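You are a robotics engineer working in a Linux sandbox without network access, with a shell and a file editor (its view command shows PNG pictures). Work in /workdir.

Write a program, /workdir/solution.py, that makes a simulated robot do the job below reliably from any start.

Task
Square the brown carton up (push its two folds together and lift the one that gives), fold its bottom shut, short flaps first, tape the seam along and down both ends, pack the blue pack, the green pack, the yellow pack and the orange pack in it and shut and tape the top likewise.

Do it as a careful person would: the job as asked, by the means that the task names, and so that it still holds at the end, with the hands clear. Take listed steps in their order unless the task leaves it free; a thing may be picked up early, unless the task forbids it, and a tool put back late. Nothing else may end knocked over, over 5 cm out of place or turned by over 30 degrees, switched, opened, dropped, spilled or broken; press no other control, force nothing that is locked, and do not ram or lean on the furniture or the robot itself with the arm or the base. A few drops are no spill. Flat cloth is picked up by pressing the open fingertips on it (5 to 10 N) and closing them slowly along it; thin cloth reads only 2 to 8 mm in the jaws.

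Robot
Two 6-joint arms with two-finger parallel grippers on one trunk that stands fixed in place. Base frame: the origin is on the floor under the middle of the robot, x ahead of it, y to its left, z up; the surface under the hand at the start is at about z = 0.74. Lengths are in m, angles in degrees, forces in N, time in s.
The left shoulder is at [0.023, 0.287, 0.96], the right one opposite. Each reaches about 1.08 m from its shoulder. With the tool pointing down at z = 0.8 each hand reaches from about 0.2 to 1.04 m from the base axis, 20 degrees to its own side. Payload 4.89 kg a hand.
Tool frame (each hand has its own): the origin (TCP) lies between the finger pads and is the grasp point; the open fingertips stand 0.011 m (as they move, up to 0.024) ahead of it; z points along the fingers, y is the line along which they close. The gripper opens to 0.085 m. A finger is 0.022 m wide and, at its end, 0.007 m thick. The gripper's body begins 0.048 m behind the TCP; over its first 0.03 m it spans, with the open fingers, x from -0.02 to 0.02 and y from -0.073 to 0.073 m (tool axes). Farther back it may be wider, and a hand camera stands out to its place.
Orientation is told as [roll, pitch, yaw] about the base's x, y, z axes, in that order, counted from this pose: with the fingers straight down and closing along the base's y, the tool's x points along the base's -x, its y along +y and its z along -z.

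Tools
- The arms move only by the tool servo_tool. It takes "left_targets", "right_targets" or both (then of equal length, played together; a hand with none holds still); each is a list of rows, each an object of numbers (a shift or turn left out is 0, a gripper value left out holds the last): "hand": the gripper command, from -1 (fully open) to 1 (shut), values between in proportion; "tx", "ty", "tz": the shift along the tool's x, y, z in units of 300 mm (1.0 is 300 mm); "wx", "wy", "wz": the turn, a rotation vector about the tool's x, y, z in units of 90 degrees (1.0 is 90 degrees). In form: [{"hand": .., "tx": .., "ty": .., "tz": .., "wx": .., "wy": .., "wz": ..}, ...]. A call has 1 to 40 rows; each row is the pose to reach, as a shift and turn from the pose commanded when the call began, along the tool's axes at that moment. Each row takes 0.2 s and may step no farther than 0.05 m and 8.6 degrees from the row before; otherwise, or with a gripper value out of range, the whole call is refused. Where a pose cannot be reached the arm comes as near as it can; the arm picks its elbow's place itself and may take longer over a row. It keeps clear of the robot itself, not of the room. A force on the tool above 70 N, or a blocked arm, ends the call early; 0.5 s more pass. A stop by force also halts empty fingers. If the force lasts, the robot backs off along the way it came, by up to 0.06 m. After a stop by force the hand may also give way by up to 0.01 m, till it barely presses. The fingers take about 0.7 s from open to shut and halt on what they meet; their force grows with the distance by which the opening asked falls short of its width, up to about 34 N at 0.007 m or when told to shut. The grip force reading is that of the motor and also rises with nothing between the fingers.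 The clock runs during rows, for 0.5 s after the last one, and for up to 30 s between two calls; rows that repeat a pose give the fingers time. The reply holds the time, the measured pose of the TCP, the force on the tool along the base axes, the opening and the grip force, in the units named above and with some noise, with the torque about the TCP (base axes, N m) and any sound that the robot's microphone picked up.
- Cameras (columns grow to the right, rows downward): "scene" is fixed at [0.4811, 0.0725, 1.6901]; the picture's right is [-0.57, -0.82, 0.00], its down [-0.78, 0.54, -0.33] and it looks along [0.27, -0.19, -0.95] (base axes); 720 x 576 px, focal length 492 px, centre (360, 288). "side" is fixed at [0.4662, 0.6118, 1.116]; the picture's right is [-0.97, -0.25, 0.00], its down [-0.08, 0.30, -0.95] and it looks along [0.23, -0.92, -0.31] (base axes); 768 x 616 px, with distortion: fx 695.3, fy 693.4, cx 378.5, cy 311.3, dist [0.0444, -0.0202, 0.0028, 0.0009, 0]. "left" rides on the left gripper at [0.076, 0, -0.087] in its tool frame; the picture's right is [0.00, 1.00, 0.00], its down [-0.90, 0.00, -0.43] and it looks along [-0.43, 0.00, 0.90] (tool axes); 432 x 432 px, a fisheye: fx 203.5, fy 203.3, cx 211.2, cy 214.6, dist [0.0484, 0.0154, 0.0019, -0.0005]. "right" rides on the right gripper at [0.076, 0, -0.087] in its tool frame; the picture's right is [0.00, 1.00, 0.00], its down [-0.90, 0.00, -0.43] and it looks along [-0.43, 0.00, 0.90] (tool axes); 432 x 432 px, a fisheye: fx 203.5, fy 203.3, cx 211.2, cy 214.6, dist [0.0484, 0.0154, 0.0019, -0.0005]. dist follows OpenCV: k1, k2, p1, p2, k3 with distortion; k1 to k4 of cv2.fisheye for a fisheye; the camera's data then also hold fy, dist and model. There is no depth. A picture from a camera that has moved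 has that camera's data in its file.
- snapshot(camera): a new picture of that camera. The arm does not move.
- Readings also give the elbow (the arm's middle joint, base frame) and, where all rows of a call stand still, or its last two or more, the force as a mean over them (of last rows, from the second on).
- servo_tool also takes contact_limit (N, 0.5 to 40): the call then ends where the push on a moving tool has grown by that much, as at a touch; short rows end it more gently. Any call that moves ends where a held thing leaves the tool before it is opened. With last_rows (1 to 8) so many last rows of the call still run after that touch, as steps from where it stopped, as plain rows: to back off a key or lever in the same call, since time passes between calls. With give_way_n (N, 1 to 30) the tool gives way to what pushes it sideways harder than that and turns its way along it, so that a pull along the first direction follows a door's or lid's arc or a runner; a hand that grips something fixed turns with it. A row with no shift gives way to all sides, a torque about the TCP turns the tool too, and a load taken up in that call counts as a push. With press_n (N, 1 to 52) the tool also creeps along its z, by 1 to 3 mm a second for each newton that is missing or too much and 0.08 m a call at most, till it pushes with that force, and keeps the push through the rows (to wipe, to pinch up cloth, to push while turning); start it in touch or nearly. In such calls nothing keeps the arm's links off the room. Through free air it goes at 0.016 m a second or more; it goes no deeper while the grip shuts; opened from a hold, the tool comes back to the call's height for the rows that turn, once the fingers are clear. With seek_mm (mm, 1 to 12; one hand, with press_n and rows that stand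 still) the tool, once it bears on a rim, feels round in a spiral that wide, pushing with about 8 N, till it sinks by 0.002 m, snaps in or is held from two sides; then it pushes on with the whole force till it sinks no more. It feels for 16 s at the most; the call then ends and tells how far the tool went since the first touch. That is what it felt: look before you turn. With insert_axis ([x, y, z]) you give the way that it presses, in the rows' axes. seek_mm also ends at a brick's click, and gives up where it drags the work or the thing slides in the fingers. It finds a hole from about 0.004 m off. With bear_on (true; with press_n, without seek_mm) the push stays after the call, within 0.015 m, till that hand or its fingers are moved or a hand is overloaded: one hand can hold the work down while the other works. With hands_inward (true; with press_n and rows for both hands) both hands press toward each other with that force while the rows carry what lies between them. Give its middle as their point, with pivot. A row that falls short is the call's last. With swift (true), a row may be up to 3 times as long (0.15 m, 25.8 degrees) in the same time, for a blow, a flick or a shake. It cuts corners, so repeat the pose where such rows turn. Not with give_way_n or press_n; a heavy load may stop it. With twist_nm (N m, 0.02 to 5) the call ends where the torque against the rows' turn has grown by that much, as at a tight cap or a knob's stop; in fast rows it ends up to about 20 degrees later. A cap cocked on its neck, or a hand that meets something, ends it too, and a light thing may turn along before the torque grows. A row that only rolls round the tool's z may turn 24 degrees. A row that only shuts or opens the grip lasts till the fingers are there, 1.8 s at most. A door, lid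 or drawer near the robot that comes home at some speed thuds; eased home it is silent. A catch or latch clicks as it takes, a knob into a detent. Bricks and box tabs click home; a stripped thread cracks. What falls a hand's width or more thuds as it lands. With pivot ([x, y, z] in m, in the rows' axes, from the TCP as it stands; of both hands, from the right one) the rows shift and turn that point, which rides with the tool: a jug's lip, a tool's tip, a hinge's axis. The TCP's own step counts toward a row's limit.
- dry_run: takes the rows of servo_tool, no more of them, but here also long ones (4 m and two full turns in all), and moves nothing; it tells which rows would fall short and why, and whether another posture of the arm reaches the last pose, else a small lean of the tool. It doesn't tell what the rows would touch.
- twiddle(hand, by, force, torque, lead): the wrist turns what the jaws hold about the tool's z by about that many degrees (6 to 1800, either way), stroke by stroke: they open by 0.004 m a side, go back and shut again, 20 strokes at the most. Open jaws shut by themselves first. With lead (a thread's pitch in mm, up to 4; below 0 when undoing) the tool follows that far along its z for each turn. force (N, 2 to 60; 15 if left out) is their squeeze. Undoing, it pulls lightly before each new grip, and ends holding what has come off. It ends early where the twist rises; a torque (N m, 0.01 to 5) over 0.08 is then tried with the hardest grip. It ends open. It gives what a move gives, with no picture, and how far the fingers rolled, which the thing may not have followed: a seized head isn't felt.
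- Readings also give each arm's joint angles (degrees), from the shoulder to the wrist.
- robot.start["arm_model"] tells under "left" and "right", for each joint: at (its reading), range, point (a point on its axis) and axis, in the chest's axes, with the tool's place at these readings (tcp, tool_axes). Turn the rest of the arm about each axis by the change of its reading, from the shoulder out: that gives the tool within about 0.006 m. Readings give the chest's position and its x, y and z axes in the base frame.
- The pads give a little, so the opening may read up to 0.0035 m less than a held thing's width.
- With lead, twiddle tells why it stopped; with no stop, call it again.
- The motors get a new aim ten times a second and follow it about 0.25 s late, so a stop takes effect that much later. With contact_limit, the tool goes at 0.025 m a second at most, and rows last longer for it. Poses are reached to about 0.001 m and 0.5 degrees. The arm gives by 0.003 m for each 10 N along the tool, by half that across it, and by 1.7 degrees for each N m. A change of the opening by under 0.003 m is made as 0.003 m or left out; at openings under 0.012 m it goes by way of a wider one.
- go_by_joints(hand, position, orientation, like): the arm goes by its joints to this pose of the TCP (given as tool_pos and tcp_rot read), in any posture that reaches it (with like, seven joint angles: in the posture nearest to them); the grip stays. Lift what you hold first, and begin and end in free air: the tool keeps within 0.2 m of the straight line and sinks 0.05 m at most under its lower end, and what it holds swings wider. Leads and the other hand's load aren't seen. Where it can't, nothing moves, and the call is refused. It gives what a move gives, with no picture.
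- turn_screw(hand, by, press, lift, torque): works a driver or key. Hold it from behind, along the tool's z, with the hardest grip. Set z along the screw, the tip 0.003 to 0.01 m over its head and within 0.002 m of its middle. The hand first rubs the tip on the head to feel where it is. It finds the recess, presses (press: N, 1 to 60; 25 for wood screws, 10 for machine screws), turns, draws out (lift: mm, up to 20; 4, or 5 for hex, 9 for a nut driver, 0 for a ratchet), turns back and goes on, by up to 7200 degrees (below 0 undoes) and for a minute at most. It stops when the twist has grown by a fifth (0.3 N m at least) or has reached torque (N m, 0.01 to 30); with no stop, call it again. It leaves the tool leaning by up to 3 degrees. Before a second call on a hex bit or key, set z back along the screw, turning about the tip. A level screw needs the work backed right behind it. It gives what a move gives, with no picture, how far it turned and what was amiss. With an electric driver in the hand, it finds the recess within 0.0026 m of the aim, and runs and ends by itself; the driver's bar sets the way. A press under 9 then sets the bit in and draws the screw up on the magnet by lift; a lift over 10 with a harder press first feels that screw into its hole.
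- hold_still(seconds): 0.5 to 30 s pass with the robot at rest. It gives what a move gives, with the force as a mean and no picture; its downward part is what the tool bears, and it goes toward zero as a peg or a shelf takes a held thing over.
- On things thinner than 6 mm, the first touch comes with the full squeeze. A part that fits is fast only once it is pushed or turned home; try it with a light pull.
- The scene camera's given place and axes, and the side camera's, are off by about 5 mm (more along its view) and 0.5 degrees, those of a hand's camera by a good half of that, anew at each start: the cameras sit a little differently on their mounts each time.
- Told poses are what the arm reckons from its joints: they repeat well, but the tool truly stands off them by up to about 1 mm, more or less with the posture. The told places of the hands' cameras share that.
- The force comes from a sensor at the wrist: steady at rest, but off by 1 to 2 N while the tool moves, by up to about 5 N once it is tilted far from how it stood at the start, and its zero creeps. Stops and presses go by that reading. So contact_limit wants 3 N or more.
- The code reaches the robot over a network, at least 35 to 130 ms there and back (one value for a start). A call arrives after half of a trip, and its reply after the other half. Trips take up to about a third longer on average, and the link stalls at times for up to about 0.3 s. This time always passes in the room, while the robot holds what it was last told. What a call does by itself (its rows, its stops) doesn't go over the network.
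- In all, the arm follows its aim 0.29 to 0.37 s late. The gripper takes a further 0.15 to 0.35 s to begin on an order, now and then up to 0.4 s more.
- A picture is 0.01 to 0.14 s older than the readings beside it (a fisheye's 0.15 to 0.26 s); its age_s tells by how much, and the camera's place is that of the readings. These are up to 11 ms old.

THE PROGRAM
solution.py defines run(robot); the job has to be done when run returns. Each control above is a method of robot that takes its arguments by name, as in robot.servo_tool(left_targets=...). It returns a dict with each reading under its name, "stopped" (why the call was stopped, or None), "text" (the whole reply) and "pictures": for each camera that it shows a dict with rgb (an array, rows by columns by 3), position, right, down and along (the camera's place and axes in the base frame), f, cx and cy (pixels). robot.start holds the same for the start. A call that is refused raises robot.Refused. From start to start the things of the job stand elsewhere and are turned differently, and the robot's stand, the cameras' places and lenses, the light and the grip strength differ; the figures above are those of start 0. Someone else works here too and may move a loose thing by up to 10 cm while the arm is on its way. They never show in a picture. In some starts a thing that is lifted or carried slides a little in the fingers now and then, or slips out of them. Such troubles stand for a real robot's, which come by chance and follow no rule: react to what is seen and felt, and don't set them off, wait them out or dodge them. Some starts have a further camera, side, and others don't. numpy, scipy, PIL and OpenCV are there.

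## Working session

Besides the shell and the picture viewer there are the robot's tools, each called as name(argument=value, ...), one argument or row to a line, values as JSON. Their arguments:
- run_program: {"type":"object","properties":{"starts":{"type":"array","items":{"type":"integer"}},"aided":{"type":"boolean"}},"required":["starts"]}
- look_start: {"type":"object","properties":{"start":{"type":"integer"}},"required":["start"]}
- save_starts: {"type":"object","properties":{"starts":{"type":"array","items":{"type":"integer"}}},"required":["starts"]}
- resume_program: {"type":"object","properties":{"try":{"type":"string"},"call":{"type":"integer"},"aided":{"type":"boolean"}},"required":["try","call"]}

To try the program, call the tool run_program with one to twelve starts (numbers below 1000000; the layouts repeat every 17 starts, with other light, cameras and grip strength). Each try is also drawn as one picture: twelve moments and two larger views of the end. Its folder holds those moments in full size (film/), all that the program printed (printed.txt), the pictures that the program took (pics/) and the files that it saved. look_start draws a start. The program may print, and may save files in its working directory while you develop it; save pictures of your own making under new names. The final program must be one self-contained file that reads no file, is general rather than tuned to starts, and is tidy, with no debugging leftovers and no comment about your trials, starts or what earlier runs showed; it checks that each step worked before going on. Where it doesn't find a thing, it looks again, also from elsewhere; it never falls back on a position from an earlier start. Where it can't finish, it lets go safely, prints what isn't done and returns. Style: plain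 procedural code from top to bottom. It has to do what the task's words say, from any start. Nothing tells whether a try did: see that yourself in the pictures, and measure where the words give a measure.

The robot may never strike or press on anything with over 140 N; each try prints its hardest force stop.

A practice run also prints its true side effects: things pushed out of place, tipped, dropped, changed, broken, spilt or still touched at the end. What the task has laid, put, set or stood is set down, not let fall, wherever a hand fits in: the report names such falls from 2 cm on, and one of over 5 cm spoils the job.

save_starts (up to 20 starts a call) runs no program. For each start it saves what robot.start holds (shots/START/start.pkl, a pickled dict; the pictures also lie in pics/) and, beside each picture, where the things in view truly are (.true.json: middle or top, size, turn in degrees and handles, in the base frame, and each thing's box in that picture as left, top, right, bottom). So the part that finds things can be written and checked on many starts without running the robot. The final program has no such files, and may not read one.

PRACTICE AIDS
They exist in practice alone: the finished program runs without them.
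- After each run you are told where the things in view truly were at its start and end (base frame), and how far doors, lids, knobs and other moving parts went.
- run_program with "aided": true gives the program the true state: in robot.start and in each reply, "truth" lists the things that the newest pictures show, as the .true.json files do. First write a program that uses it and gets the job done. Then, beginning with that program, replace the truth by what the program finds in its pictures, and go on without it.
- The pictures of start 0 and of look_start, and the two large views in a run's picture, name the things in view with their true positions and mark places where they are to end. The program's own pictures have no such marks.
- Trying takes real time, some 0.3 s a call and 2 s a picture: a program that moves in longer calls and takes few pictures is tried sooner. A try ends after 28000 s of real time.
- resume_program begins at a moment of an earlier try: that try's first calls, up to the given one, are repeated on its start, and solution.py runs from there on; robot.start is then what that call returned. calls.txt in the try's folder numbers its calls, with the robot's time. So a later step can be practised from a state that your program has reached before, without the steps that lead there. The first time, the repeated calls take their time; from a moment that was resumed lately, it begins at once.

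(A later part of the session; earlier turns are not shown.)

```bash
cd /workdir; cat src/1_base.py src/2_look.py
```

```text
"""Erects a carton, tapes its bottom, packs it and tapes its top, with two arms.

Lengths are in metres, angles in degrees, forces in newtons. A pose is a 4 x 4 matrix in the base frame.
"""
import cv2
import numpy as np
from scipy import ndimage, optimize
from scipy.spatial.transform import Rotation

UP = np.array([0.0, 0.0, 1.0])
BENCH = 0.74
HANDS = ("left", "right")

# The carton. Its frame has the origin in the middle of the walls, x along the seam and z up.
BOARD = 0.0035
HALF_LENGTH, HALF_WIDTH, HALF_HEIGHT = 0.1068, 0.0768, 0.048  # to the middle of the board
SHORT_HINGE = 0.0435
FLAP = 0.076
FLAT_LENGTH, FLAT_THICKNESS = 0.36, 0.012
SLOT = -0.03  # where the upper flaps of the flat carton meet
SLANT = {"half open": 0.064, "tube": 0.014}  # how far the carton's top springs back from over its middle
CENTRE_HEIGHT = {"flat": 0.0, "half open": 0.0, "tube": 0.0785, "standing": 0.124, "bottom up": 0.124,
                 "on its side": 0.0785, "upright": 0.0515, "closed": 0.0515}
SEAM = np.array([[-0.1, 0, HALF_HEIGHT + BOARD / 2], [0.1, 0, HALF_HEIGHT + BOARD / 2]])
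OPEN_CARTON = np.array([0.112, 0.082, 0.125])  # half sizes, with the flaps standing
WORK_HEADING = -45.0  # with the seam on this diagonal, the two arms keep clear of each other

# Length, width and height of the packs.
PACKS = {"blue": (0.072, 0.056, 0.034), "green": (0.066, 0.045, 0.030),
         "yellow": (0.060, 0.036, 0.026), "orange": (0.075, 0.040, 0.028)}
LABEL = 0.8  # the share of a pack's length and width that the label on its top takes

# The tape gun. Its frame has x from the handle to the roller, y toward the roll and z up as it lies.
GUN_HEIGHT = 0.029
HUB, HUB_RADIUS, ROLL_RADIUS = np.array([0.035, 0.010, 0.0]), 0.036, 0.0525
ROLLER = np.array([0.142, -0.051, 0.0])
HANDLE_END, HANDLE_SIZE, HANDLE_ROUNDING = np.array([-0.1535, -0.016, 0.0]), np.array([0.1275, 0.0207, 0.032]), 0.0055
GUN_GRIP, GUN_LEAN = np.array([-0.062, -0.016, 0.0]), 45.0  # at this lean the handle's end rests on the gripper

# The hands.
OPEN, SHUT = 0.085, 0.0
FINGER_WIDTH, FINGER_THICKNESS = 0.022, 0.007
HAND_CAMERA, CAMERA_TILT = np.array([0.076, 0.0, -0.087]), 25.4
JOINTS = [0, 1, 3, 4, 5, 6]
MOST_ROWS = 40
PARKED = {"left": [0.40, 0.45, 1.10], "right": [0.40, -0.50, 1.10]}

# Balls (x, y, z, radius in the tool frame) that cover the camera, the knuckles, the plug and the wrist.
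HAND_BALLS = np.array([[0.074, 0, -0.09, 0.025], [0, 0.048, -0.055, 0.022], [0, -0.048, -0.055, 0.022],
                       [-0.04, 0, -0.11, 0.022], [0, 0, -0.17, 0.045]])

# Tints: log(red / green) and log(green / blue), less those of the carton's board.
TINTS = [("grey", -0.22, -0.33), ("wood", -0.02, -0.03), ("tape", 0.2, 0.4), ("red", 0.66, -0.23),
         ("arm", -0.59, -0.48), ("blue", -0.42, -0.65), ("green", -0.62, 0.05), ("orange", 0.4, 0.24),
         ("orange", 0.17, 0.02), ("yellow", -0.06, 0.52), ("yellow", -0.09, 0.22)]

# The middles of the twelve edges of a block that spans from -1 to 1.
BLOCK_EDGES = np.array([np.roll([0, a, b], axis) for axis in range(3) for a in (-1, 1) for b in (-1, 1)])

# The robot, its last reply, the hands' commanded poses and idle forces, sounds, and each camera's tint of the board.
link = {"robot": None, "reply": None, "aim": {}, "idle": {}, "heard": "", "board": {}}

# What is known of the things: the bench's front edge, how far left it is known to go, and where everything lies.
world = {"edge": 0.0, "left": 0.0, "carton": None, "state": "flat", "folds lifted": False, "short flaps in": False,
         "gun": None, "gun home": None, "packs": {}, "packed": {}, "held": None}


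class Trouble(Exception):
    """A step has not worked."""


class Slip(Trouble):
    """What a hand held is no longer in it."""


# ---------------------------------------------------------------- geometry

def unit(v):
    v = np.asarray(v, float)
    return v / np.linalg.norm(v)


def toward(heading):
    return np.array([np.cos(np.radians(heading)), np.sin(np.radians(heading)), 0.0])


def blend(first, second, angle):
    """The direction that leans from first toward second by the angle."""
    return first * np.cos(np.radians(angle)) + second * np.sin(np.radians(angle))


def turn(axis, angle):
    return Rotation.from_rotvec(unit(axis) * np.radians(angle)).as_matrix()


def pose(position, rotation):
    result = np.eye(4)
    result[:3, :3], result[:3, 3] = rotation, position
    return result


def level_pose(x, y, heading, height=0.0):
    return pose([x, y, BENCH + height], turn(UP, heading))


def heading_of(frame):
    return np.degrees(np.arctan2(frame[1, 0], frame[0, 0]))


def place(frame, points):
    """Points of the frame, in the base frame."""
    return np.asarray(points, float) @ frame[:3, :3].T + frame[:3, 3]


def shifted(frame, by):
    return pose(frame[:3, 3] + by, frame[:3, :3])


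def gap_between(first, second):
    """Distance and angle from one pose to another."""
    angle = Rotation.from_matrix(first[:3, :3].T @ second[:3, :3]).magnitude()
    return np.linalg.norm(first[:3, 3] - second[:3, 3]), np.degrees(angle)


def between(first, second, share):
    swing = Rotation.from_matrix(first[:3, :3].T @ second[:3, :3]).as_rotvec()
    return pose(first[:3, 3] * (1 - share) + second[:3, 3] * share,
                first[:3, :3] @ Rotation.from_rotvec(swing * share).as_matrix())


def clearance(block, half_sizes, balls):
    """The smallest gap between a block and some balls (x, y, z, radius)."""
    balls = np.reshape(balls, (-1, 4))
    beyond = abs(place(np.linalg.inv(block), balls[:, :3])) - half_sizes
    return (np.linalg.norm(np.maximum(beyond, 0), axis=1) - balls[:, 3]).min(initial=1.0)


def tool_axes(fingers, camera_side):
    z = unit(fingers)
    x = unit(camera_side - z * np.dot(camera_side, z))
    return np.column_stack([x, np.cross(z, x), z])


def tool_with(tool_point, at, axes):
    """The tool pose with these axes that has one of its own points at a given place."""
    return pose(at - axes @ np.asarray(tool_point, float), axes)


def fingertips(opening):
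    """How far the fingertips stand ahead of the TCP."""
    return np.sqrt(0.055 ** 2 - (opening / 2 - 0.007) ** 2) - 0.031


def touching(point, normal, axes, opening, finger=0):
    """The tool pose that has one fingertip (finger = +1 or -1 along y) or both (0) on a plane."""
    half = FINGER_THICKNESS / 2 if finger else opening / 2 + FINGER_THICKNESS
    clear = FINGER_WIDTH / 2 * abs(normal @ axes[:, 0]) + half * abs(normal @ axes[:, 1])
    tip = [0, finger * (opening + FINGER_THICKNESS) / 2, fingertips(opening)]
    return tool_with(tip, point + normal * clear, axes)


# ---------------------------------------------------------------- arms

def reading(hand, name):
    return np.asarray(link["reply"][f"{hand}_{name}"], float)


def tool_pose(hand):
    rotation = Rotation.from_euler("xyz", reading(hand, "tcp_rot"), degrees=True).as_matrix()
    return pose(reading(hand, "tool_pos"), rotation @ np.diag([-1.0, 1.0, -1.0]))


def arm_chain(hand, angles):
    """The tool pose at these joint angles, with each joint's axis and a point on it."""
    start = link["robot"].start
    model = start["arm_model"][hand]
    frame = pose(start["chest position"], np.transpose(start["chest axes"]))
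    axes, points = [], []
    for joint, angle in zip(JOINTS, angles):
        axis, point = unit(model["axis"][joint]), np.array(model["point"][joint])
        axes.append(frame[:3, :3] @ axis)
        points.append(place(frame, point))
        rotation = turn(axis, angle - model["at"][joint])
        frame = frame @ pose(point - rotation @ point, rotation)
    tool = pose(model["tcp"], tool_axes(model["tool_axes"][2], model["tool_axes"][0]))
    return frame @ tool, np.array(axes), np.array(points)


def shoulder(hand):
    start = link["robot"].start
    return np.add(start["chest position"], start["arm_model"][hand]["point"][0])


def arm_balls(hand, angles):
    """Balls that cover the lower half of the forearm and the wrist's first two joints."""
    _, _, elbow, first, second, _ = arm_chain(hand, angles)[2]
    return [[*point, 0.052] for point in (*np.linspace(elbow, first, 5)[2:], 1.4 * first - 0.4 * second, second)]


def posture(hand, target):
    """Joint angles for a tool pose, elbow up, or None if the arm would be near a limit or the bench."""
    offset = target[:3, 3] - shoulder(hand)
    angles = np.array([-np.degrees(np.arctan2(offset[1], offset[0])), 25.0, 85.0, 110.0, 90.0, 0.0])
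    for _ in range(40):
        tool, axes, points = arm_chain(hand, angles)
        z = tool[:3, 2]
        error = np.r_[target[:3, 3] - tool[:3, 3], 0.3 * np.cross(z, target[:3, 2])]
        if np.linalg.norm(error) < 3e-4:
            break
        slope = np.hstack([np.cross(axes, tool[:3, 3] - points), 0.3 * (axes - np.outer(axes @ z, z))])[:5]
        step = np.degrees(np.linalg.solve(slope @ slope.T + 1e-5 * np.eye(5), slope @ error))
        angles[:5] += step * min(1.0, 15 / abs(step).max())
        angles[2] = max(angles[2], 5.0)
    else:
        return None
    angles[5] = np.degrees(np.arctan2(np.cross(tool[:3, 0], target[:3, 0]) @ axes[5], tool[:3, 0] @ target[:3, 0]))
    if clearance(level_pose(world["edge"] + 1, 0, 0, -1), np.array([1, 9, 1]), arm_balls(hand, angles)) < 0:
        return None
    low, high = np.array(link["robot"].start["arm_model"][hand]["range"])[JOINTS].T
    return angles if np.all((angles > low + [4, 4, 14, 4, 4, 4]) & (angles < high - 4)) else None


def reaches(hand, *targets):
    """Whether the arm can go through these poses, one after the other."""
    before = None
    for target in targets:
        angles = posture(hand, target)
        if angles is None or (before is not None and abs(angles - before).max() > 120):
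            return False
        before = angles
    return True


def least_lean(hand, path_for, leans):
    """The first of the leans with which the arm reaches a whole path."""
    return next((lean for lean in leans if reaches(hand, *path_for(lean))), leans[-1])


def grips(hand, width):
    return abs(reading(hand, "finger_gap") - width) < 0.008


def servo(**arguments):
    try:
        link["reply"] = link["robot"].servo_tool(**arguments)
    except link["robot"].Refused as refusal:
        raise Trouble(f"a move was refused: {refusal}") from refusal
    link["heard"] += " ".join(line for line in link["reply"]["text"].splitlines() if line.startswith("heard"))
    held = world["held"]
    if held and reading(held["hand"], "finger_gap") < held["width"] - 0.008:
        world["held"] = None
        link["aim"].update({hand: tool_pose(hand) for hand in HANDS})
        raise Slip(f"the {held['name']} has slipped out of the fingers")
    return link["reply"]


def servo_row(start, target):
    step = np.linalg.inv(start) @ target
    values = np.r_[step[:3, 3] / 0.3, Rotation.from_matrix(step[:3, :3]).as_rotvec() / (np.pi / 2)]
    return dict(zip(("tx", "ty", "tz", "wx", "wy", "wz"), values.tolist()))


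def subdivide(paths, step, swing):
    """Splits the legs of the hands' paths into rows of at most this length and angle."""
    rows = {hand: [] for hand in paths}
    here = {hand: link["aim"][hand] for hand in paths}
    for leg in range(max(len(path) for path in paths.values())):
        there = {hand: path[min(leg, len(path) - 1)] for hand, path in paths.items()}
        longest = np.max([gap_between(here[hand], there[hand]) for hand in paths], axis=0)
        count = max(1, int(np.ceil(max(longest[0] / step, longest[1] / swing) - 1e-6)))
        for hand in paths:
            rows[hand] += [between(here[hand], there[hand], (k + 1) / count) for k in range(count)]
        here = there
    return rows


def move(step=0.04, swing=7.5, touch=None, **paths):
    """Moves each named hand through a pose or a list of poses. With touch (N), tells whether one ended the move."""
    paths = {hand: path if isinstance(path, list) else [path] for hand, path in paths.items()}
    options = {"contact_limit": touch} if touch else {}
    for _ in range(12):
        rows = subdivide(paths, step, swing)
        sent = {hand: rows[hand][:MOST_ROWS] for hand in rows}
        reply = servo(**{f"{hand}_targets": [servo_row(link["aim"][hand], row) for row in sent[hand]] for hand in sent},
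                      **options)
        why = reply["stopped"] or ("a pose is out of reach" if "out of reach" in reply["text"] else "")
        for hand in HANDS if why else sent:
            link["aim"][hand] = tool_pose(hand) if why else sent[hand][-1]
        done = MOST_ROWS
        if "as much as was asked" in why:
            return True
        if "left the tool" in why:  # open fingers have only come off the carton: go on from the nearest row
            misses = np.sum([[gap_between(row, link["aim"][hand]) @ np.array([1, 0.003]) for row in sent[hand]]
                             for hand in sent], axis=0)
            done = int(np.argmin(misses))
        elif why:
            raise Trouble(why)
        paths = {hand: rows[hand][done:] for hand in rows if rows[hand][done:]}
        if not paths:
            return False
    raise Trouble("a move is stopped again and again")


def grip(**openings):
    servo(**{f"{hand}_targets": [{"hand": float(np.clip(1 - 2 * opening / OPEN, -1, 1))}] * 2
                          for hand, opening in openings.items()})


def raised(hand, target, height):
    """The pose lifted to this height, and drawn toward the shoulder as far as the arm needs."""
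    target = shifted(target, UP * max(0.0, height - target[2, 3]))
    inward = unit((shoulder(hand) - target[:3, 3]) * [1, 1, 0])
    for distance in np.arange(0, 0.3, 0.015):
        if reaches(hand, shifted(target, inward * distance)):
            return shifted(target, inward * distance)
    return target


def travel(**targets):
    """Moves through free air by the joints, so that the wrist rolls the way round that its range allows."""
    starts, ends = {}, {}
    for hand, target in targets.items():
        link["aim"][hand] = tool_pose(hand)
        starts[hand], ends[hand] = reading(hand, "joint angles")[JOINTS], posture(hand, target)
        if ends[hand] is None:
            raise Trouble("a pose is out of reach")
    legs = 1 + int(max(abs(ends[hand] - starts[hand]).max() for hand in targets) / 7)
    move(step=0.048, swing=8.4, **{
        hand: [arm_chain(hand, starts[hand] + (ends[hand] - starts[hand]) * k / legs)[0] for k in range(1, legs)]
        + [target] for hand, target in targets.items()})


def come_down(height, **targets):
    """Travels at this height to above the targets, and goes down to them."""
    travel(**{hand: raised(hand, target, height) for hand, target in targets.items()})
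    move(step=0.03, **targets)


def rise(height, *hands):
    move(step=0.03, **{hand: [shifted(link["aim"][hand], UP * 0.01), raised(hand, link["aim"][hand], height)]
                       for hand in hands})


def park(*hands):
    targets = {hand: pose(PARKED[hand], tool_axes(-UP, toward(180))) for hand in hands}
    targets = {hand: target for hand, target in targets.items() if gap_between(tool_pose(hand), target)[0] > 0.01}
    if targets:
        travel(**targets)


def tare(*hands):
    for hand in hands:
        link["idle"][hand] = reading(hand, "wrist_force")


def push_on(hand, direction):
    """How hard the hand is pushed in this direction, since it was tared."""
    return (reading(hand, "wrist_force") - link["idle"][hand]) @ direction


def bear(hand, force, normal=UP, give=0.0004, deepest=0.016):
    """Steps against a surface until the hand presses on it with this force; returns how far it went."""
    depth = 0.0
    for _ in range(10):
        missing = force - push_on(hand, normal)
        if abs(missing) < 0.12 * force or (missing > 0 and depth >= deepest):
            break
        step = np.clip(missing * give, -0.004, 0.004)
        depth += step
        move(**{hand: shifted(link["aim"][hand], -normal * step)})
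    if push_on(hand, normal) < force / 2:
        raise Trouble(f"the {hand} hand finds nothing to press on")
    return depth


# ---------------------------------------------------------------- cameras

def sample(picture, image, points):
    """The values of an image of this picture's size where the points appear; NaN outside it."""
    axes = np.transpose([picture["right"], picture["down"], picture["along"]])
    x, y, z = ((np.reshape(points, (-1, 3)) - picture["position"]) @ axes).T
    off = np.hypot(x, y) + 1e-9
    if picture.get("model") == "fisheye":
        angle = np.arctan2(off, z)
        scale = angle * np.polyval([*picture["dist"][::-1], 1], angle ** 2) / off
    else:
        scale = 1 / np.maximum(z, 1e-3)
    pixels = [picture["cy"] + picture.get("fy", picture["f"]) * y * scale, picture["cx"] + picture["f"] * x * scale]
    return ndimage.map_coordinates(image, pixels, order=1, cval=np.nan).reshape(np.shape(points)[:-1])


def rays(picture, pixels):
    """The directions in which the camera sees these pixels (column, row)."""
    lens = np.array([[picture["f"], 0, picture["cx"]], [0, picture.get("fy", picture["f"]), picture["cy"]], [0, 0, 1]])
    pixels = np.reshape(pixels, (-1, 1, 2)).astype(float)
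    if picture.get("model") == "fisheye":
        flat = cv2.fisheye.undistortPoints(pixels, lens, np.array(picture["dist"], float))
    else:
        flat = cv2.undistortPoints(pixels, lens, None)
    return flat[:, 0] @ np.array([picture["right"], picture["down"]]) + picture["along"]


def at_height(picture, pixels, height):
    """The points at this height over the bench that appear at these pixels."""
    directions, eye = rays(picture, pixels), np.asarray(picture["position"])
    return eye + directions * (BENCH + height - eye[2]) / np.minimum(directions[:, 2:], -1e-3)


def grid(*ranges):
    return np.stack(np.meshgrid(*ranges, indexing="ij"), axis=-1)


def with_tints(picture, camera):
    """Adds each pixel's light, whiteness, warmth and nearest tint. A camera's first picture must show the bench."""
    logs = np.log(cv2.GaussianBlur(picture["rgb"].astype(np.float32), (0, 0), 0.6) + 4)
    tint, light = logs[..., :2] - logs[..., 1:], logs.max(axis=2)
    if camera not in link["board"]:
        points = grid(np.arange(0.62, 0.95, 0.01), np.arange(-0.52, 0.0, 0.01), [BENCH]).reshape(-1, 3)
        layers = [cv2.blur(layer, (5, 5)) for layer in (*cv2.split(tint), light)]
        seen = np.column_stack([sample(picture, layer, points) for layer in layers])
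        lit = seen[seen[:, 2] > np.nanpercentile(seen[:, 2], 80) - 0.5, :2]
        warmest = lit[np.argsort(lit.sum(axis=1))][int(0.7 * len(lit)):int(0.9 * len(lit))]
        link["board"][camera] = np.median(warmest, axis=0)
    tint -= link["board"][camera]
    nearest = np.argmin([np.linalg.norm(tint - np.float32(known), axis=2) for _, *known in TINTS], axis=0)
    dark = light < np.log(20)
    return {**picture, "light": light, "white": logs.min(axis=2), "warmth": np.where(dark, -0.3, tint.sum(axis=2)),
            "tint": np.where(dark, 0, nearest)}


def coloured(picture, *names):
    return np.float32([name in names for name, *_ in TINTS])[picture["tint"]]


def snapshot(camera):
    return with_tints(link["robot"].snapshot(camera=camera)["pictures"][camera], camera)


def look_at(hand, point, distance, aside=0.0):
    """A picture of a point by the hand's camera, from as nearly above it as the arm reaches."""
    outward = turn(UP, aside) @ unit((point - shoulder(hand)) * [1, 1, 0])
    for lean in range(0, 70, 10):
        target = tool_with(HAND_CAMERA + distance * np.array([-0.1, 0, 1]), point,
                           tool_axes(blend(-UP, outward, lean), -outward))
        if reaches(hand, target):
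            break
    shift, angle = gap_between(link["aim"][hand], target)
    if shift > 0.03 or angle > 12:
        travel(**{hand: target})
    return snapshot(hand)


def search(what, hand, point, distance, find):
    """Looks at the point, then from elsewhere, till find gives a frame; then looks again from above that."""
    for offset in ((0, 0, 0), (0, 0.12, 0.05), None, (0, -0.12, 0.05), (-0.12, 0, 0.05), (0.06, 0, 0.08)):
        if offset is None:
            park(hand)
        frame = find(snapshot("scene") if offset is None else look_at(hand, point + offset, distance))
        if frame is not None and (offset != (0, 0, 0) or np.linalg.norm((frame[:3, 3] - point)[:2]) > 0.05):
            closer = find(look_at(hand, frame[:3, 3], distance))
            frame = frame if closer is None else closer
        if frame is not None:
            return frame
    raise Trouble(f"the {what} is not to be seen")


# ---------------------------------------------------------------- outlines

def outline_scores(picture, layers, block, places, width, rate):
    """For each place (x, y, heading) of a block, the mean rating of the layers' steps across its outline.

    A block is a matrix whose columns lead from its middle to three of its faces, and the height of that middle.
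    """
    eye = np.asarray(picture["position"])
    spans = Rotation.from_rotvec(np.radians(places[:, 2:]) * UP).as_matrix() @ block[0]
    centres = np.column_stack([places[:, :2], np.full(len(places), BENCH + block[1])])
    eye_in_block = np.linalg.solve(spans, (eye - centres)[..., None])[..., 0]
    which, edge = np.nonzero((eye_in_block[:, None] * BLOCK_EDGES > 1).sum(axis=2) == 1)
    outward, halves = (np.einsum("nij,nj->ni", spans[which], part[edge]) for part in (BLOCK_EDGES, BLOCK_EDGES == 0))
    sight = centres[which] + outward - eye
    normals = np.cross(halves, sight / np.linalg.norm(sight, axis=1, keepdims=True))
    lengths = np.linalg.norm(normals, axis=1) + 1e-9
    normals *= (np.sign((normals * outward).sum(axis=1)) * width / lengths)[:, None]
    points = (eye + sight)[:, None] + halves[:, None] * np.linspace(-0.9, 0.9, 9 if len(places) > 3000 else 36)[:, None]
    inside, outside = points - normals[:, None], points + normals[:, None]
    steps = np.array([sample(picture, layer, inside) - sample(picture, layer, outside) for layer in layers])
    ratings = rate(np.nan_to_num(steps))
    return np.bincount(which, ratings * lengths, len(places)) / (np.bincount(which, lengths, len(places)) + 1e-9)


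def mean_step(steps):
    return np.clip(steps, -1, 1).mean(axis=(0, 2))


def sharpness(steps):
    """Rates a step of either sign that runs along each third of an edge."""
    thirds = steps.reshape(*steps.shape[:2], 3, -1).mean(axis=3)
    return np.log1p(np.linalg.norm(thirds, axis=0) / 0.05).mean(axis=1)


def fit_block(picture, layers, block, guess, reach, swing, widths, rate=mean_step):
    """Searches round the guess, coarse to fine, for the level pose in which a block's outline fits; with its score."""
    steps = np.array([1, 1, np.degrees(1 / np.linalg.norm(block[0][:2].sum(axis=1)))]) * widths[0]
    counts = np.ceil(np.array([reach, reach, swing]) / steps)
    places = [*guess[:2, 3], heading_of(guess)] + grid(*[np.arange(-n, n + 1) for n in counts]).reshape(-1, 3) * steps
    top = np.array([*guess[:2, 3], BENCH + block[1] + block[0][2, 2]])
    pixel = np.linalg.norm(top - picture["position"]) / picture["f"]
    for width in np.maximum(widths, 1.2 * pixel):
        blurred = [cv2.GaussianBlur(layer.astype(np.float32), (0, 0), 0.4 * width / pixel) for layer in layers]
        scores = outline_scores(picture, blurred, block, places, width, rate)
        scores -= 0.04 * np.linalg.norm(places[:, :2] - guess[:2, 3], axis=1) / reach
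        best = places[np.argsort(-scores)[:20]]
        steps /= 2
        places = (best[:, None] + grid(*[(-1, 0, 1)] * 3).reshape(-1, 3) * steps).reshape(-1, 3)
        places = np.unique(places.round(6), axis=0)
    return scores.max(), level_pose(*best[0], block[1])


def patches(mask, least):
    """The convex outlines (pixels) of the mask's patches with at least this many pixels."""
    mask = cv2.morphologyEx(mask.astype(np.uint8), cv2.MORPH_CLOSE, np.ones((3, 3), np.uint8))
    hulls = [cv2.convexHull(line) for line in cv2.findContours(mask, cv2.RETR_EXTERNAL, cv2.CHAIN_APPROX_NONE)[0]]
    return [hull for hull in hulls if cv2.contourArea(hull) >= least]


def centre_and_area(picture, hull, height):
    moments = cv2.moments(at_height(picture, hull, height)[:, None, :2].astype(np.float32) * 1000)
    area = max(moments["m00"], 1e-9)
    return np.array([moments["m10"] / area / 1000, moments["m01"] / area / 1000, BENCH + height]), area / 1e6
```

```bash
cd /workdir; cat src/3_see.py
```

```text
# ---------------------------------------------------------------- finding the carton

def find_edge(picture):
    """The x of the bench's front edge, where the wood begins; or None."""
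    xs = np.arange(0.35, 0.85, 0.002)
    warmth = sample(picture, picture["warmth"], grid(xs, np.arange(-0.8, 0.1, 0.01), [BENCH]))
    rises = ((warmth[6:] > -0.28) & (warmth[:-6] <= -0.28)).mean(axis=(1, 2))
    return xs[3:-3][rises > 0.8 * rises.max()].max() - 0.004 if rises.max() > 0.2 else None


def carton_block(state):
    """The block that the carton fills in this state; of an open carton, only the rim."""
    length, width, tall = HALF_LENGTH, HALF_WIDTH + BOARD / 2, HALF_HEIGHT + FLAP
    if state in ("standing", "upright"):
        return np.diag([length - 0.001, width, 0.0001]), CENTRE_HEIGHT[state] + tall
    half = {"flat": (FLAT_LENGTH / 2 - 0.001, tall, FLAT_THICKNESS / 2), "half open": (length, tall, 0.042),
            "tube": (length, tall, width), "bottom up": (length, width, tall - FLAP / 2),
            "on its side": (length, tall - FLAP / 2, width), "closed": (length, width, HALF_HEIGHT + BOARD)}[state]
    spans = np.diag(half)
    spans[0, 2] = SLANT.get(state, 0.0)
    return spans, half[2]


def find_carton(picture, state, guess, reach, swing):
    """The score and the frame of the carton: its board is a little warmer than the wood, and its inside is dark."""
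    block = carton_block(state)
    middle = pose([-0.009 * (state == "half open"), -FLAP / 2 * (state == "on its side"), 0], np.eye(3))
    if state in ("standing", "upright"):
        layer = -picture["light"] / 0.4
    else:
        layer = np.clip((picture["warmth"] + 0.09) / 0.07, 0, 1)
    score, rough = fit_block(picture, [layer], block, guess @ middle, reach, swing, [0.014, 0.012, 0.012, 0.012])
    frame = fit_block(picture, [3 * picture["warmth"], picture["light"]], block, rough, 0.006, 1.5,
                      [0.003] * 3, sharpness)[1]
    frame[2, 3] = BENCH + CENTRE_HEIGHT[state]
    return score, frame @ np.linalg.inv(middle)


def slots_shown(picture, flat):
    """How much shows of the two dark slots between the flat carton's upper flaps."""
    vs = np.linspace(HALF_HEIGHT + 0.01, HALF_HEIGHT + FLAP - 0.01, 10)
    points = grid(SLOT + np.linspace(-0.016, 0.016, 33), np.r_[-vs, vs], [FLAT_THICKNESS])
    light = sample(picture, picture["light"], place(flat, points))
    return np.mean(np.median(light, axis=0) - light[6:-6].min(axis=0) > 0.2)


def tape_shown(picture, box, start, end):
    """How much of the line between two points of the carton is taped."""
    points = np.linspace(start, end, 20)[:, None] + np.outer([-0.05, 0.05, -0.01, 0.01], [0, 1, 0])
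    warmth = sample(picture, picture["warmth"], place(box, points))
    return np.mean(warmth[:, 2:].min(axis=1) - warmth[:, :2].max(axis=1) > 0.2)


def see_carton(*states, reach=0.11, swing=30):
    """The carton's frame. Notes in which of the states it is; the first is the one expected."""
    def find(picture):
        fits = []
        for state in states:
            score, frame = find_carton(picture, state, world["carton"], reach, swing)
            if score < 0.35 or (state == "flat" and not world["folds lifted"] and slots_shown(picture, frame) < 0.6):
                continue
            if state == "bottom up":
                score += 0.5 * tape_shown(picture, frame, *SEAM) - 0.25
            fits.append((score + 0.05 * (state == states[0]), state, frame))
        if not fits:
            return None
        _, world["state"], world["carton"] = max(fits, key=lambda fit: fit[0])
        return world["carton"]

    middle = np.array([*world["carton"][:2, 3], BENCH + max(CENTRE_HEIGHT[state] for state in states)])
    return search("carton", "right", middle, 0.38, find)


def check_tape(box):
    """Looks from each end for the tape down that end and along the seam."""
    for hand, end in (("right", SEAM[1]), ("left", SEAM[0])):
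        picture = look_at(hand, place(box, [2.4 * end[0], 0, 0]), 0.3, aside=50)
        corner = np.array([np.sign(end[0]) * (HALF_LENGTH + BOARD / 2), 0, HALF_HEIGHT])
        lines = (end * [0, 0, 1], end), (corner - UP * 0.008, corner - UP * 0.03)
        park(hand)
        if min(tape_shown(picture, box, *line) for line in lines) < 0.7:
            raise Trouble("the tape is not along the seam and down both ends")


# ---------------------------------------------------------------- finding the tape gun

def find_gun(picture):
    """The gun's frame from its red hub, ringed by tape, and its red handle; or None."""
    hulls = patches(coloured(picture, "red"), 60)
    arm = HANDLE_END + [HANDLE_SIZE[0] / 2, 0, 0] - HUB
    for hull in hulls:
        hub, area = centre_and_area(picture, hull, 2 * GUN_HEIGHT)
        ring = hub + np.array([toward(angle) for angle in range(0, 360, 10)]) * (HUB_RADIUS + ROLL_RADIUS) / 2
        taped = np.mean(sample(picture, coloured(picture, "tape", "orange"), ring) > 0.5)
        if not 0.7 < area / (np.pi * HUB_RADIUS ** 2) < 1.25 or taped < 0.6:
            continue
        for other in hulls:
            handle, area = centre_and_area(picture, other, GUN_HEIGHT + 0.005)
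            offset = (handle - hub)[:2]
            if abs(np.linalg.norm(offset) - np.linalg.norm(arm)) < 0.015 and 0.8 < area / HANDLE_SIZE[:2].prod() < 2.2:
                heading = np.degrees(np.arctan2(offset[1], offset[0]) - np.arctan2(arm[1], arm[0]))
                return level_pose(*hub[:2], heading, GUN_HEIGHT) @ pose(-HUB, np.eye(3))
    return None


def find_tipped_gun(picture):
    """A frame at the hub of a gun that stands on its edge, from its handle and the tape in line with that; or None."""
    for hull in patches(coloured(picture, "red"), 60):
        outline = at_height(picture, hull, GUN_HEIGHT)[:, :2].astype(np.float32)
        middle, sides, angle = cv2.minAreaRect(outline)
        if not (0.1 < max(sides) < 0.17 and 0.02 < min(sides) < 0.06):
            continue
        for heading in angle + 90 * (sides[1] > sides[0]) + np.array([0, 180]):
            hub = level_pose(*middle, heading, ROLL_RADIUS) @ pose([0.12, 0, 0], turn([1, 0, 0], 90))
            top = place(hub, grid(np.linspace(-0.02, 0.02, 5), [0.04], np.linspace(-0.015, 0.015, 5)))
            if np.mean(sample(picture, coloured(picture, "tape", "orange"), top) > 0.5) > 0.5:
                return hub
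    return None


def see_gun():
    def find(picture):
        frame = find_gun(picture)
        return find_tipped_gun(picture) if frame is None and world["gun home"] is not None else frame

    world["gun"] = search("tape gun", "right", world["gun"][:3, 3], 0.3, find)
    return world["gun"]


def roll_shown(tipped, side):
    """How much of the roll and the hub of a gun on its edge shows from one side; the side plate hides them."""
    picture = look_at("right", place(tipped, [-0.15, 0, side * 0.18]), 0.3)
    face = place(tipped, grid(np.linspace(-0.03, 0.03, 13), np.linspace(-0.035, 0.02, 12), [side * GUN_HEIGHT]))
    return np.mean(sample(picture, picture["warmth"], face) > 0.2)


def handle_sights(picture):
    """The directions in which the free end and the root of the gun's handle are seen; or None."""
    boxes = [cv2.minAreaRect(hull) for hull in patches(coloured(picture, "red"), 150)]
    for middle, sides, angle in sorted(boxes, key=lambda box: min(box[1]) - max(box[1])):
        half = toward(angle + 90 * (sides[1] > sides[0]))[:2] * (max(sides) - min(sides) / 2) / 2
        line = picture["position"] + rays(picture, middle + np.outer(np.linspace(-2.5, 2.5, 40), half))
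        taped = (sample(picture, coloured(picture, "tape", "orange"), line) > 0.5) @ np.repeat([-1, 1], 20)
        if max(sides) > 1.6 * min(sides) and taped:
            return rays(picture, middle + np.outer([-1, 1], half * np.sign(taped)))
    return None


def see_fallen_handle():
    """The middle of the gun's handle, however it lies, and the direction from there to the roll; or None."""
    point, views = np.array([world["edge"] + 0.35, world["gun home"][1, 3] + 0.05, BENCH]), []
    for aside in (0.06, -0.14, 0.2, -0.04):
        picture = look_at("right", point + [0, aside, 0], 0.35)
        eye, sights = np.asarray(picture["position"]), handle_sights(picture)
        if sights is None:
            continue
        for other_eye, other_sights in views:
            fits = [np.linalg.lstsq(np.column_stack([sight, -other]), other_eye - eye, rcond=None)
                    for sight, other in zip(sights, other_sights)]
            end, root = (eye + sight * fit[0][0] for sight, fit in zip(sights, fits))
            meet = max(fit[1].sum() for fit in fits) < 0.015 ** 2 and -0.015 < root[2] - BENCH < 0.13
            if meet and 0.06 < np.linalg.norm(root - end) < 0.14:
                return (end + root) / 2, unit(root - end)
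        views.append((eye, sights))
    return None


def gun_hold():
    """The pose of the tool in the gun's frame, as the handle is taken."""
    return tool_with([0, 0, 0.004], GUN_GRIP, tool_axes(blend(-UP, toward(0), GUN_LEAN), toward(180)))


def see_handle():
    """How the end of the held handle, close before the camera, is off its place: x, y, z (mm) and tilt."""
    picture, mount = snapshot("right"), gun_hold()[:3, :3]
    along = blend(mount[:, 2], -mount[:, 0], CAMERA_TILT)
    picture.update(right=mount[:, 1], down=np.cross(along, mount[:, 1]), along=along)
    hulls = patches(coloured(picture, "red"), 3000)
    if not hulls:
        raise Trouble("the tape gun's handle is not in the hand")
    outline = cv2.polylines(np.zeros(picture["light"].shape, np.uint8), [max(hulls, key=cv2.contourArea)], True, 1)
    pixels = np.argwhere(outline[2:-2, 2:-2])[::5, ::-1] + 2
    sights = place(gun_hold(), HAND_CAMERA) + rays(picture, pixels)[:, None] * np.arange(0.01, 0.09, 0.0005)[:, None]

    def misses(off):
        handle = pose(HANDLE_END + off[:3] / 1000, turn([0, 1, 0], off[3]))
        from_middle = place(np.linalg.inv(handle), sights) - HANDLE_SIZE * [0.5, 0, 0]
        beyond = abs(from_middle) - HANDLE_SIZE / 2 + HANDLE_ROUNDING
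        gaps = np.linalg.norm(np.maximum(beyond, 0), axis=2) + np.minimum(beyond.max(axis=2), 0) - HANDLE_ROUNDING
        return gaps.min(axis=1) * 1000

    return optimize.least_squares(misses, np.zeros(4), loss="soft_l1", f_scale=0.2).x


def see_gun_hold():
    """The pose of the tool in the held gun's frame, and whether the gun has only swung between the pads."""
    # The offset along the handle at the grasp is as likely the camera's as the gun's, so half of it counts.
    along, _, across, tilt = see_handle() - world["held"]["handle"] * [0.5, 1, 1, 1]
    swing = np.degrees(np.arctan2(across, 1000 * (GUN_GRIP[0] - HANDLE_END[0]) - along))
    firm = -4 < swing < 5.5 and abs(tilt - swing) < 7
    end, axes = HANDLE_END + np.array([along, 0, across]) / 1000, turn([0, 1, 0], swing if firm else tilt)
    return np.linalg.inv(tool_with(HANDLE_END, end, axes)) @ gun_hold(), firm


# ---------------------------------------------------------------- finding the packs

def in_work_area(point):
    """Whether a point is on the free front part of the bench, which is narrower behind the tape gun."""
    return 0 < point[0] - world["edge"] < (0.48 if point[1] > world["gun"][1, 3] + 0.2 else 0.3)


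def in_carton(point):
    return clearance(world["carton"], np.array([HALF_LENGTH, HALF_WIDTH, 1]), [*point, 0]) == 0


def pile_at(point):
    """The height over the bench at which a pack comes to rest here."""
    if world["state"] != "upright" or not in_carton(point):
        return 0.0
    return max([2 * BOARD] + [frame[2, 3] + size[2] / 2 - BENCH for frame, size in world["packed"].values()
                              if clearance(frame, np.array([size[0] / 2, size[1] / 2, 1]), [*point, 0.025]) < 0])


def filled(picture, hull):
    return cv2.fillConvexPoly(np.zeros(picture["light"].shape, np.float32), hull, 1)


def labels(picture, name):
    """The outlines of the white patches that have more of this pack's colour round them than of any other's."""
    grey = cv2.morphologyEx(coloured(picture, "grey").astype(np.uint8), cv2.MORPH_OPEN, np.ones((3, 3), np.uint8))
    count, parts, stats, _ = cv2.connectedComponentsWithStats(grey, connectivity=4)
    colours = {other: coloured(picture, other) for other in PACKS}
    for part in [part for part in range(1, count) if stats[part, cv2.CC_STAT_AREA] > 60]:
        white = picture["white"] * (parts == part)
        hull = cv2.convexHull(np.argwhere(white > white.max() - 0.25)[:, ::-1])
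        inside = filled(picture, hull)
        ring = cv2.dilate(inside, np.ones((9, 9), np.uint8)) > inside
        counts = {other: colour[ring].sum() for other, colour in colours.items()}
        if counts[name] == max(counts.values()) > 0.06 * ring.sum() and grey[inside > 0].mean() > 0.85:
            yield hull


def find_pack(picture, name):
    """The score, the frame and the size of a pack as it lies: by its label if that is up, else by its colour."""
    length, width, height = PACKS[name]
    colour = coloured(picture, name)
    shapes = [(hull, PACKS[name], [LABEL * length, LABEL * width, 0.0001]) for hull in labels(picture, name)]
    for hull in patches(colour, 60):
        if colour[filled(picture, hull) > 0].mean() > 0.8:
            shapes += [(hull, size, size) for size in (PACKS[name], (length, height, width), (width, height, length))]
    fits = [(0.0, None, None)]
    for hull, size, shown in shapes:
        floor = pile_at(centre_and_area(picture, hull, size[2])[0])
        block = np.diag(shown) / 2, floor + size[2] - shown[2] / 2
        centre, area = centre_and_area(picture, hull, block[1])
        from_above = unit(picture["position"] - centre)[2] > 0.6
        if from_above and in_work_area(centre) and 0.6 < area / (shown[0] * shown[1]) < 3.5:
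            score, frame = fit_block(picture, [filled(picture, hull)], block, level_pose(*centre[:2], 0), 0.01, 90,
                                     [0.005] + [0.004] * 4)
            frame[2, 3] = BENCH + floor + size[2] / 2
            fits.append((score, frame, size))
    return max(fits, key=lambda fit: fit[0])


def note_packs(picture, wanted):
    """Notes the packs that the picture shows well and that are not packed yet. Returns the wanted one's frame."""
    found = None
    for name in [name for name in PACKS if name not in world["packed"]]:
        score, frame, size = find_pack(picture, name)
        if score > (0.7 if name == wanted else 0.8):
            world["packs"][name] = frame, size
            found = frame if name == wanted else found
    return found


def see_pack(name):
    """The frame and the size of a pack, on the bench or in the carton."""
    point = world["packs"][name][0][:3, 3] if name in world["packs"] else np.array([world["edge"] + 0.17, 0.06, BENCH])
    hand = "right" if point[1] < -0.15 or in_carton(point) else "left"
    search(f"{name} pack", hand, point, 0.36, lambda picture: note_packs(picture, name))
    park(hand)
    return world["packs"][name]


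def survey():
    """Finds the bench's edge, the flat carton, the tape gun and the packs."""
    for y in (-0.33, -0.45, -0.2):
        edge = find_edge(look_at("right", np.array([0.74, y, BENCH]), 0.42))
        if edge is not None:
            break
    else:
        raise Trouble("the bench's edge is not to be seen")
    world.update(edge=edge, carton=level_pose(edge + 0.17, -0.27, -90))
    flat = see_carton("flat", reach=0.2, swing=60)
    world["gun"] = level_pose(edge + 0.2, flat[1, 3] - 0.3, 0, GUN_HEIGHT)
    see_gun()
    park("right")
    for name in PACKS:
        if name not in world["packs"]:
            see_pack(name)
    world["left"] = max(frame[1, 3] for frame, _ in world["packs"].values()) + 0.02
```

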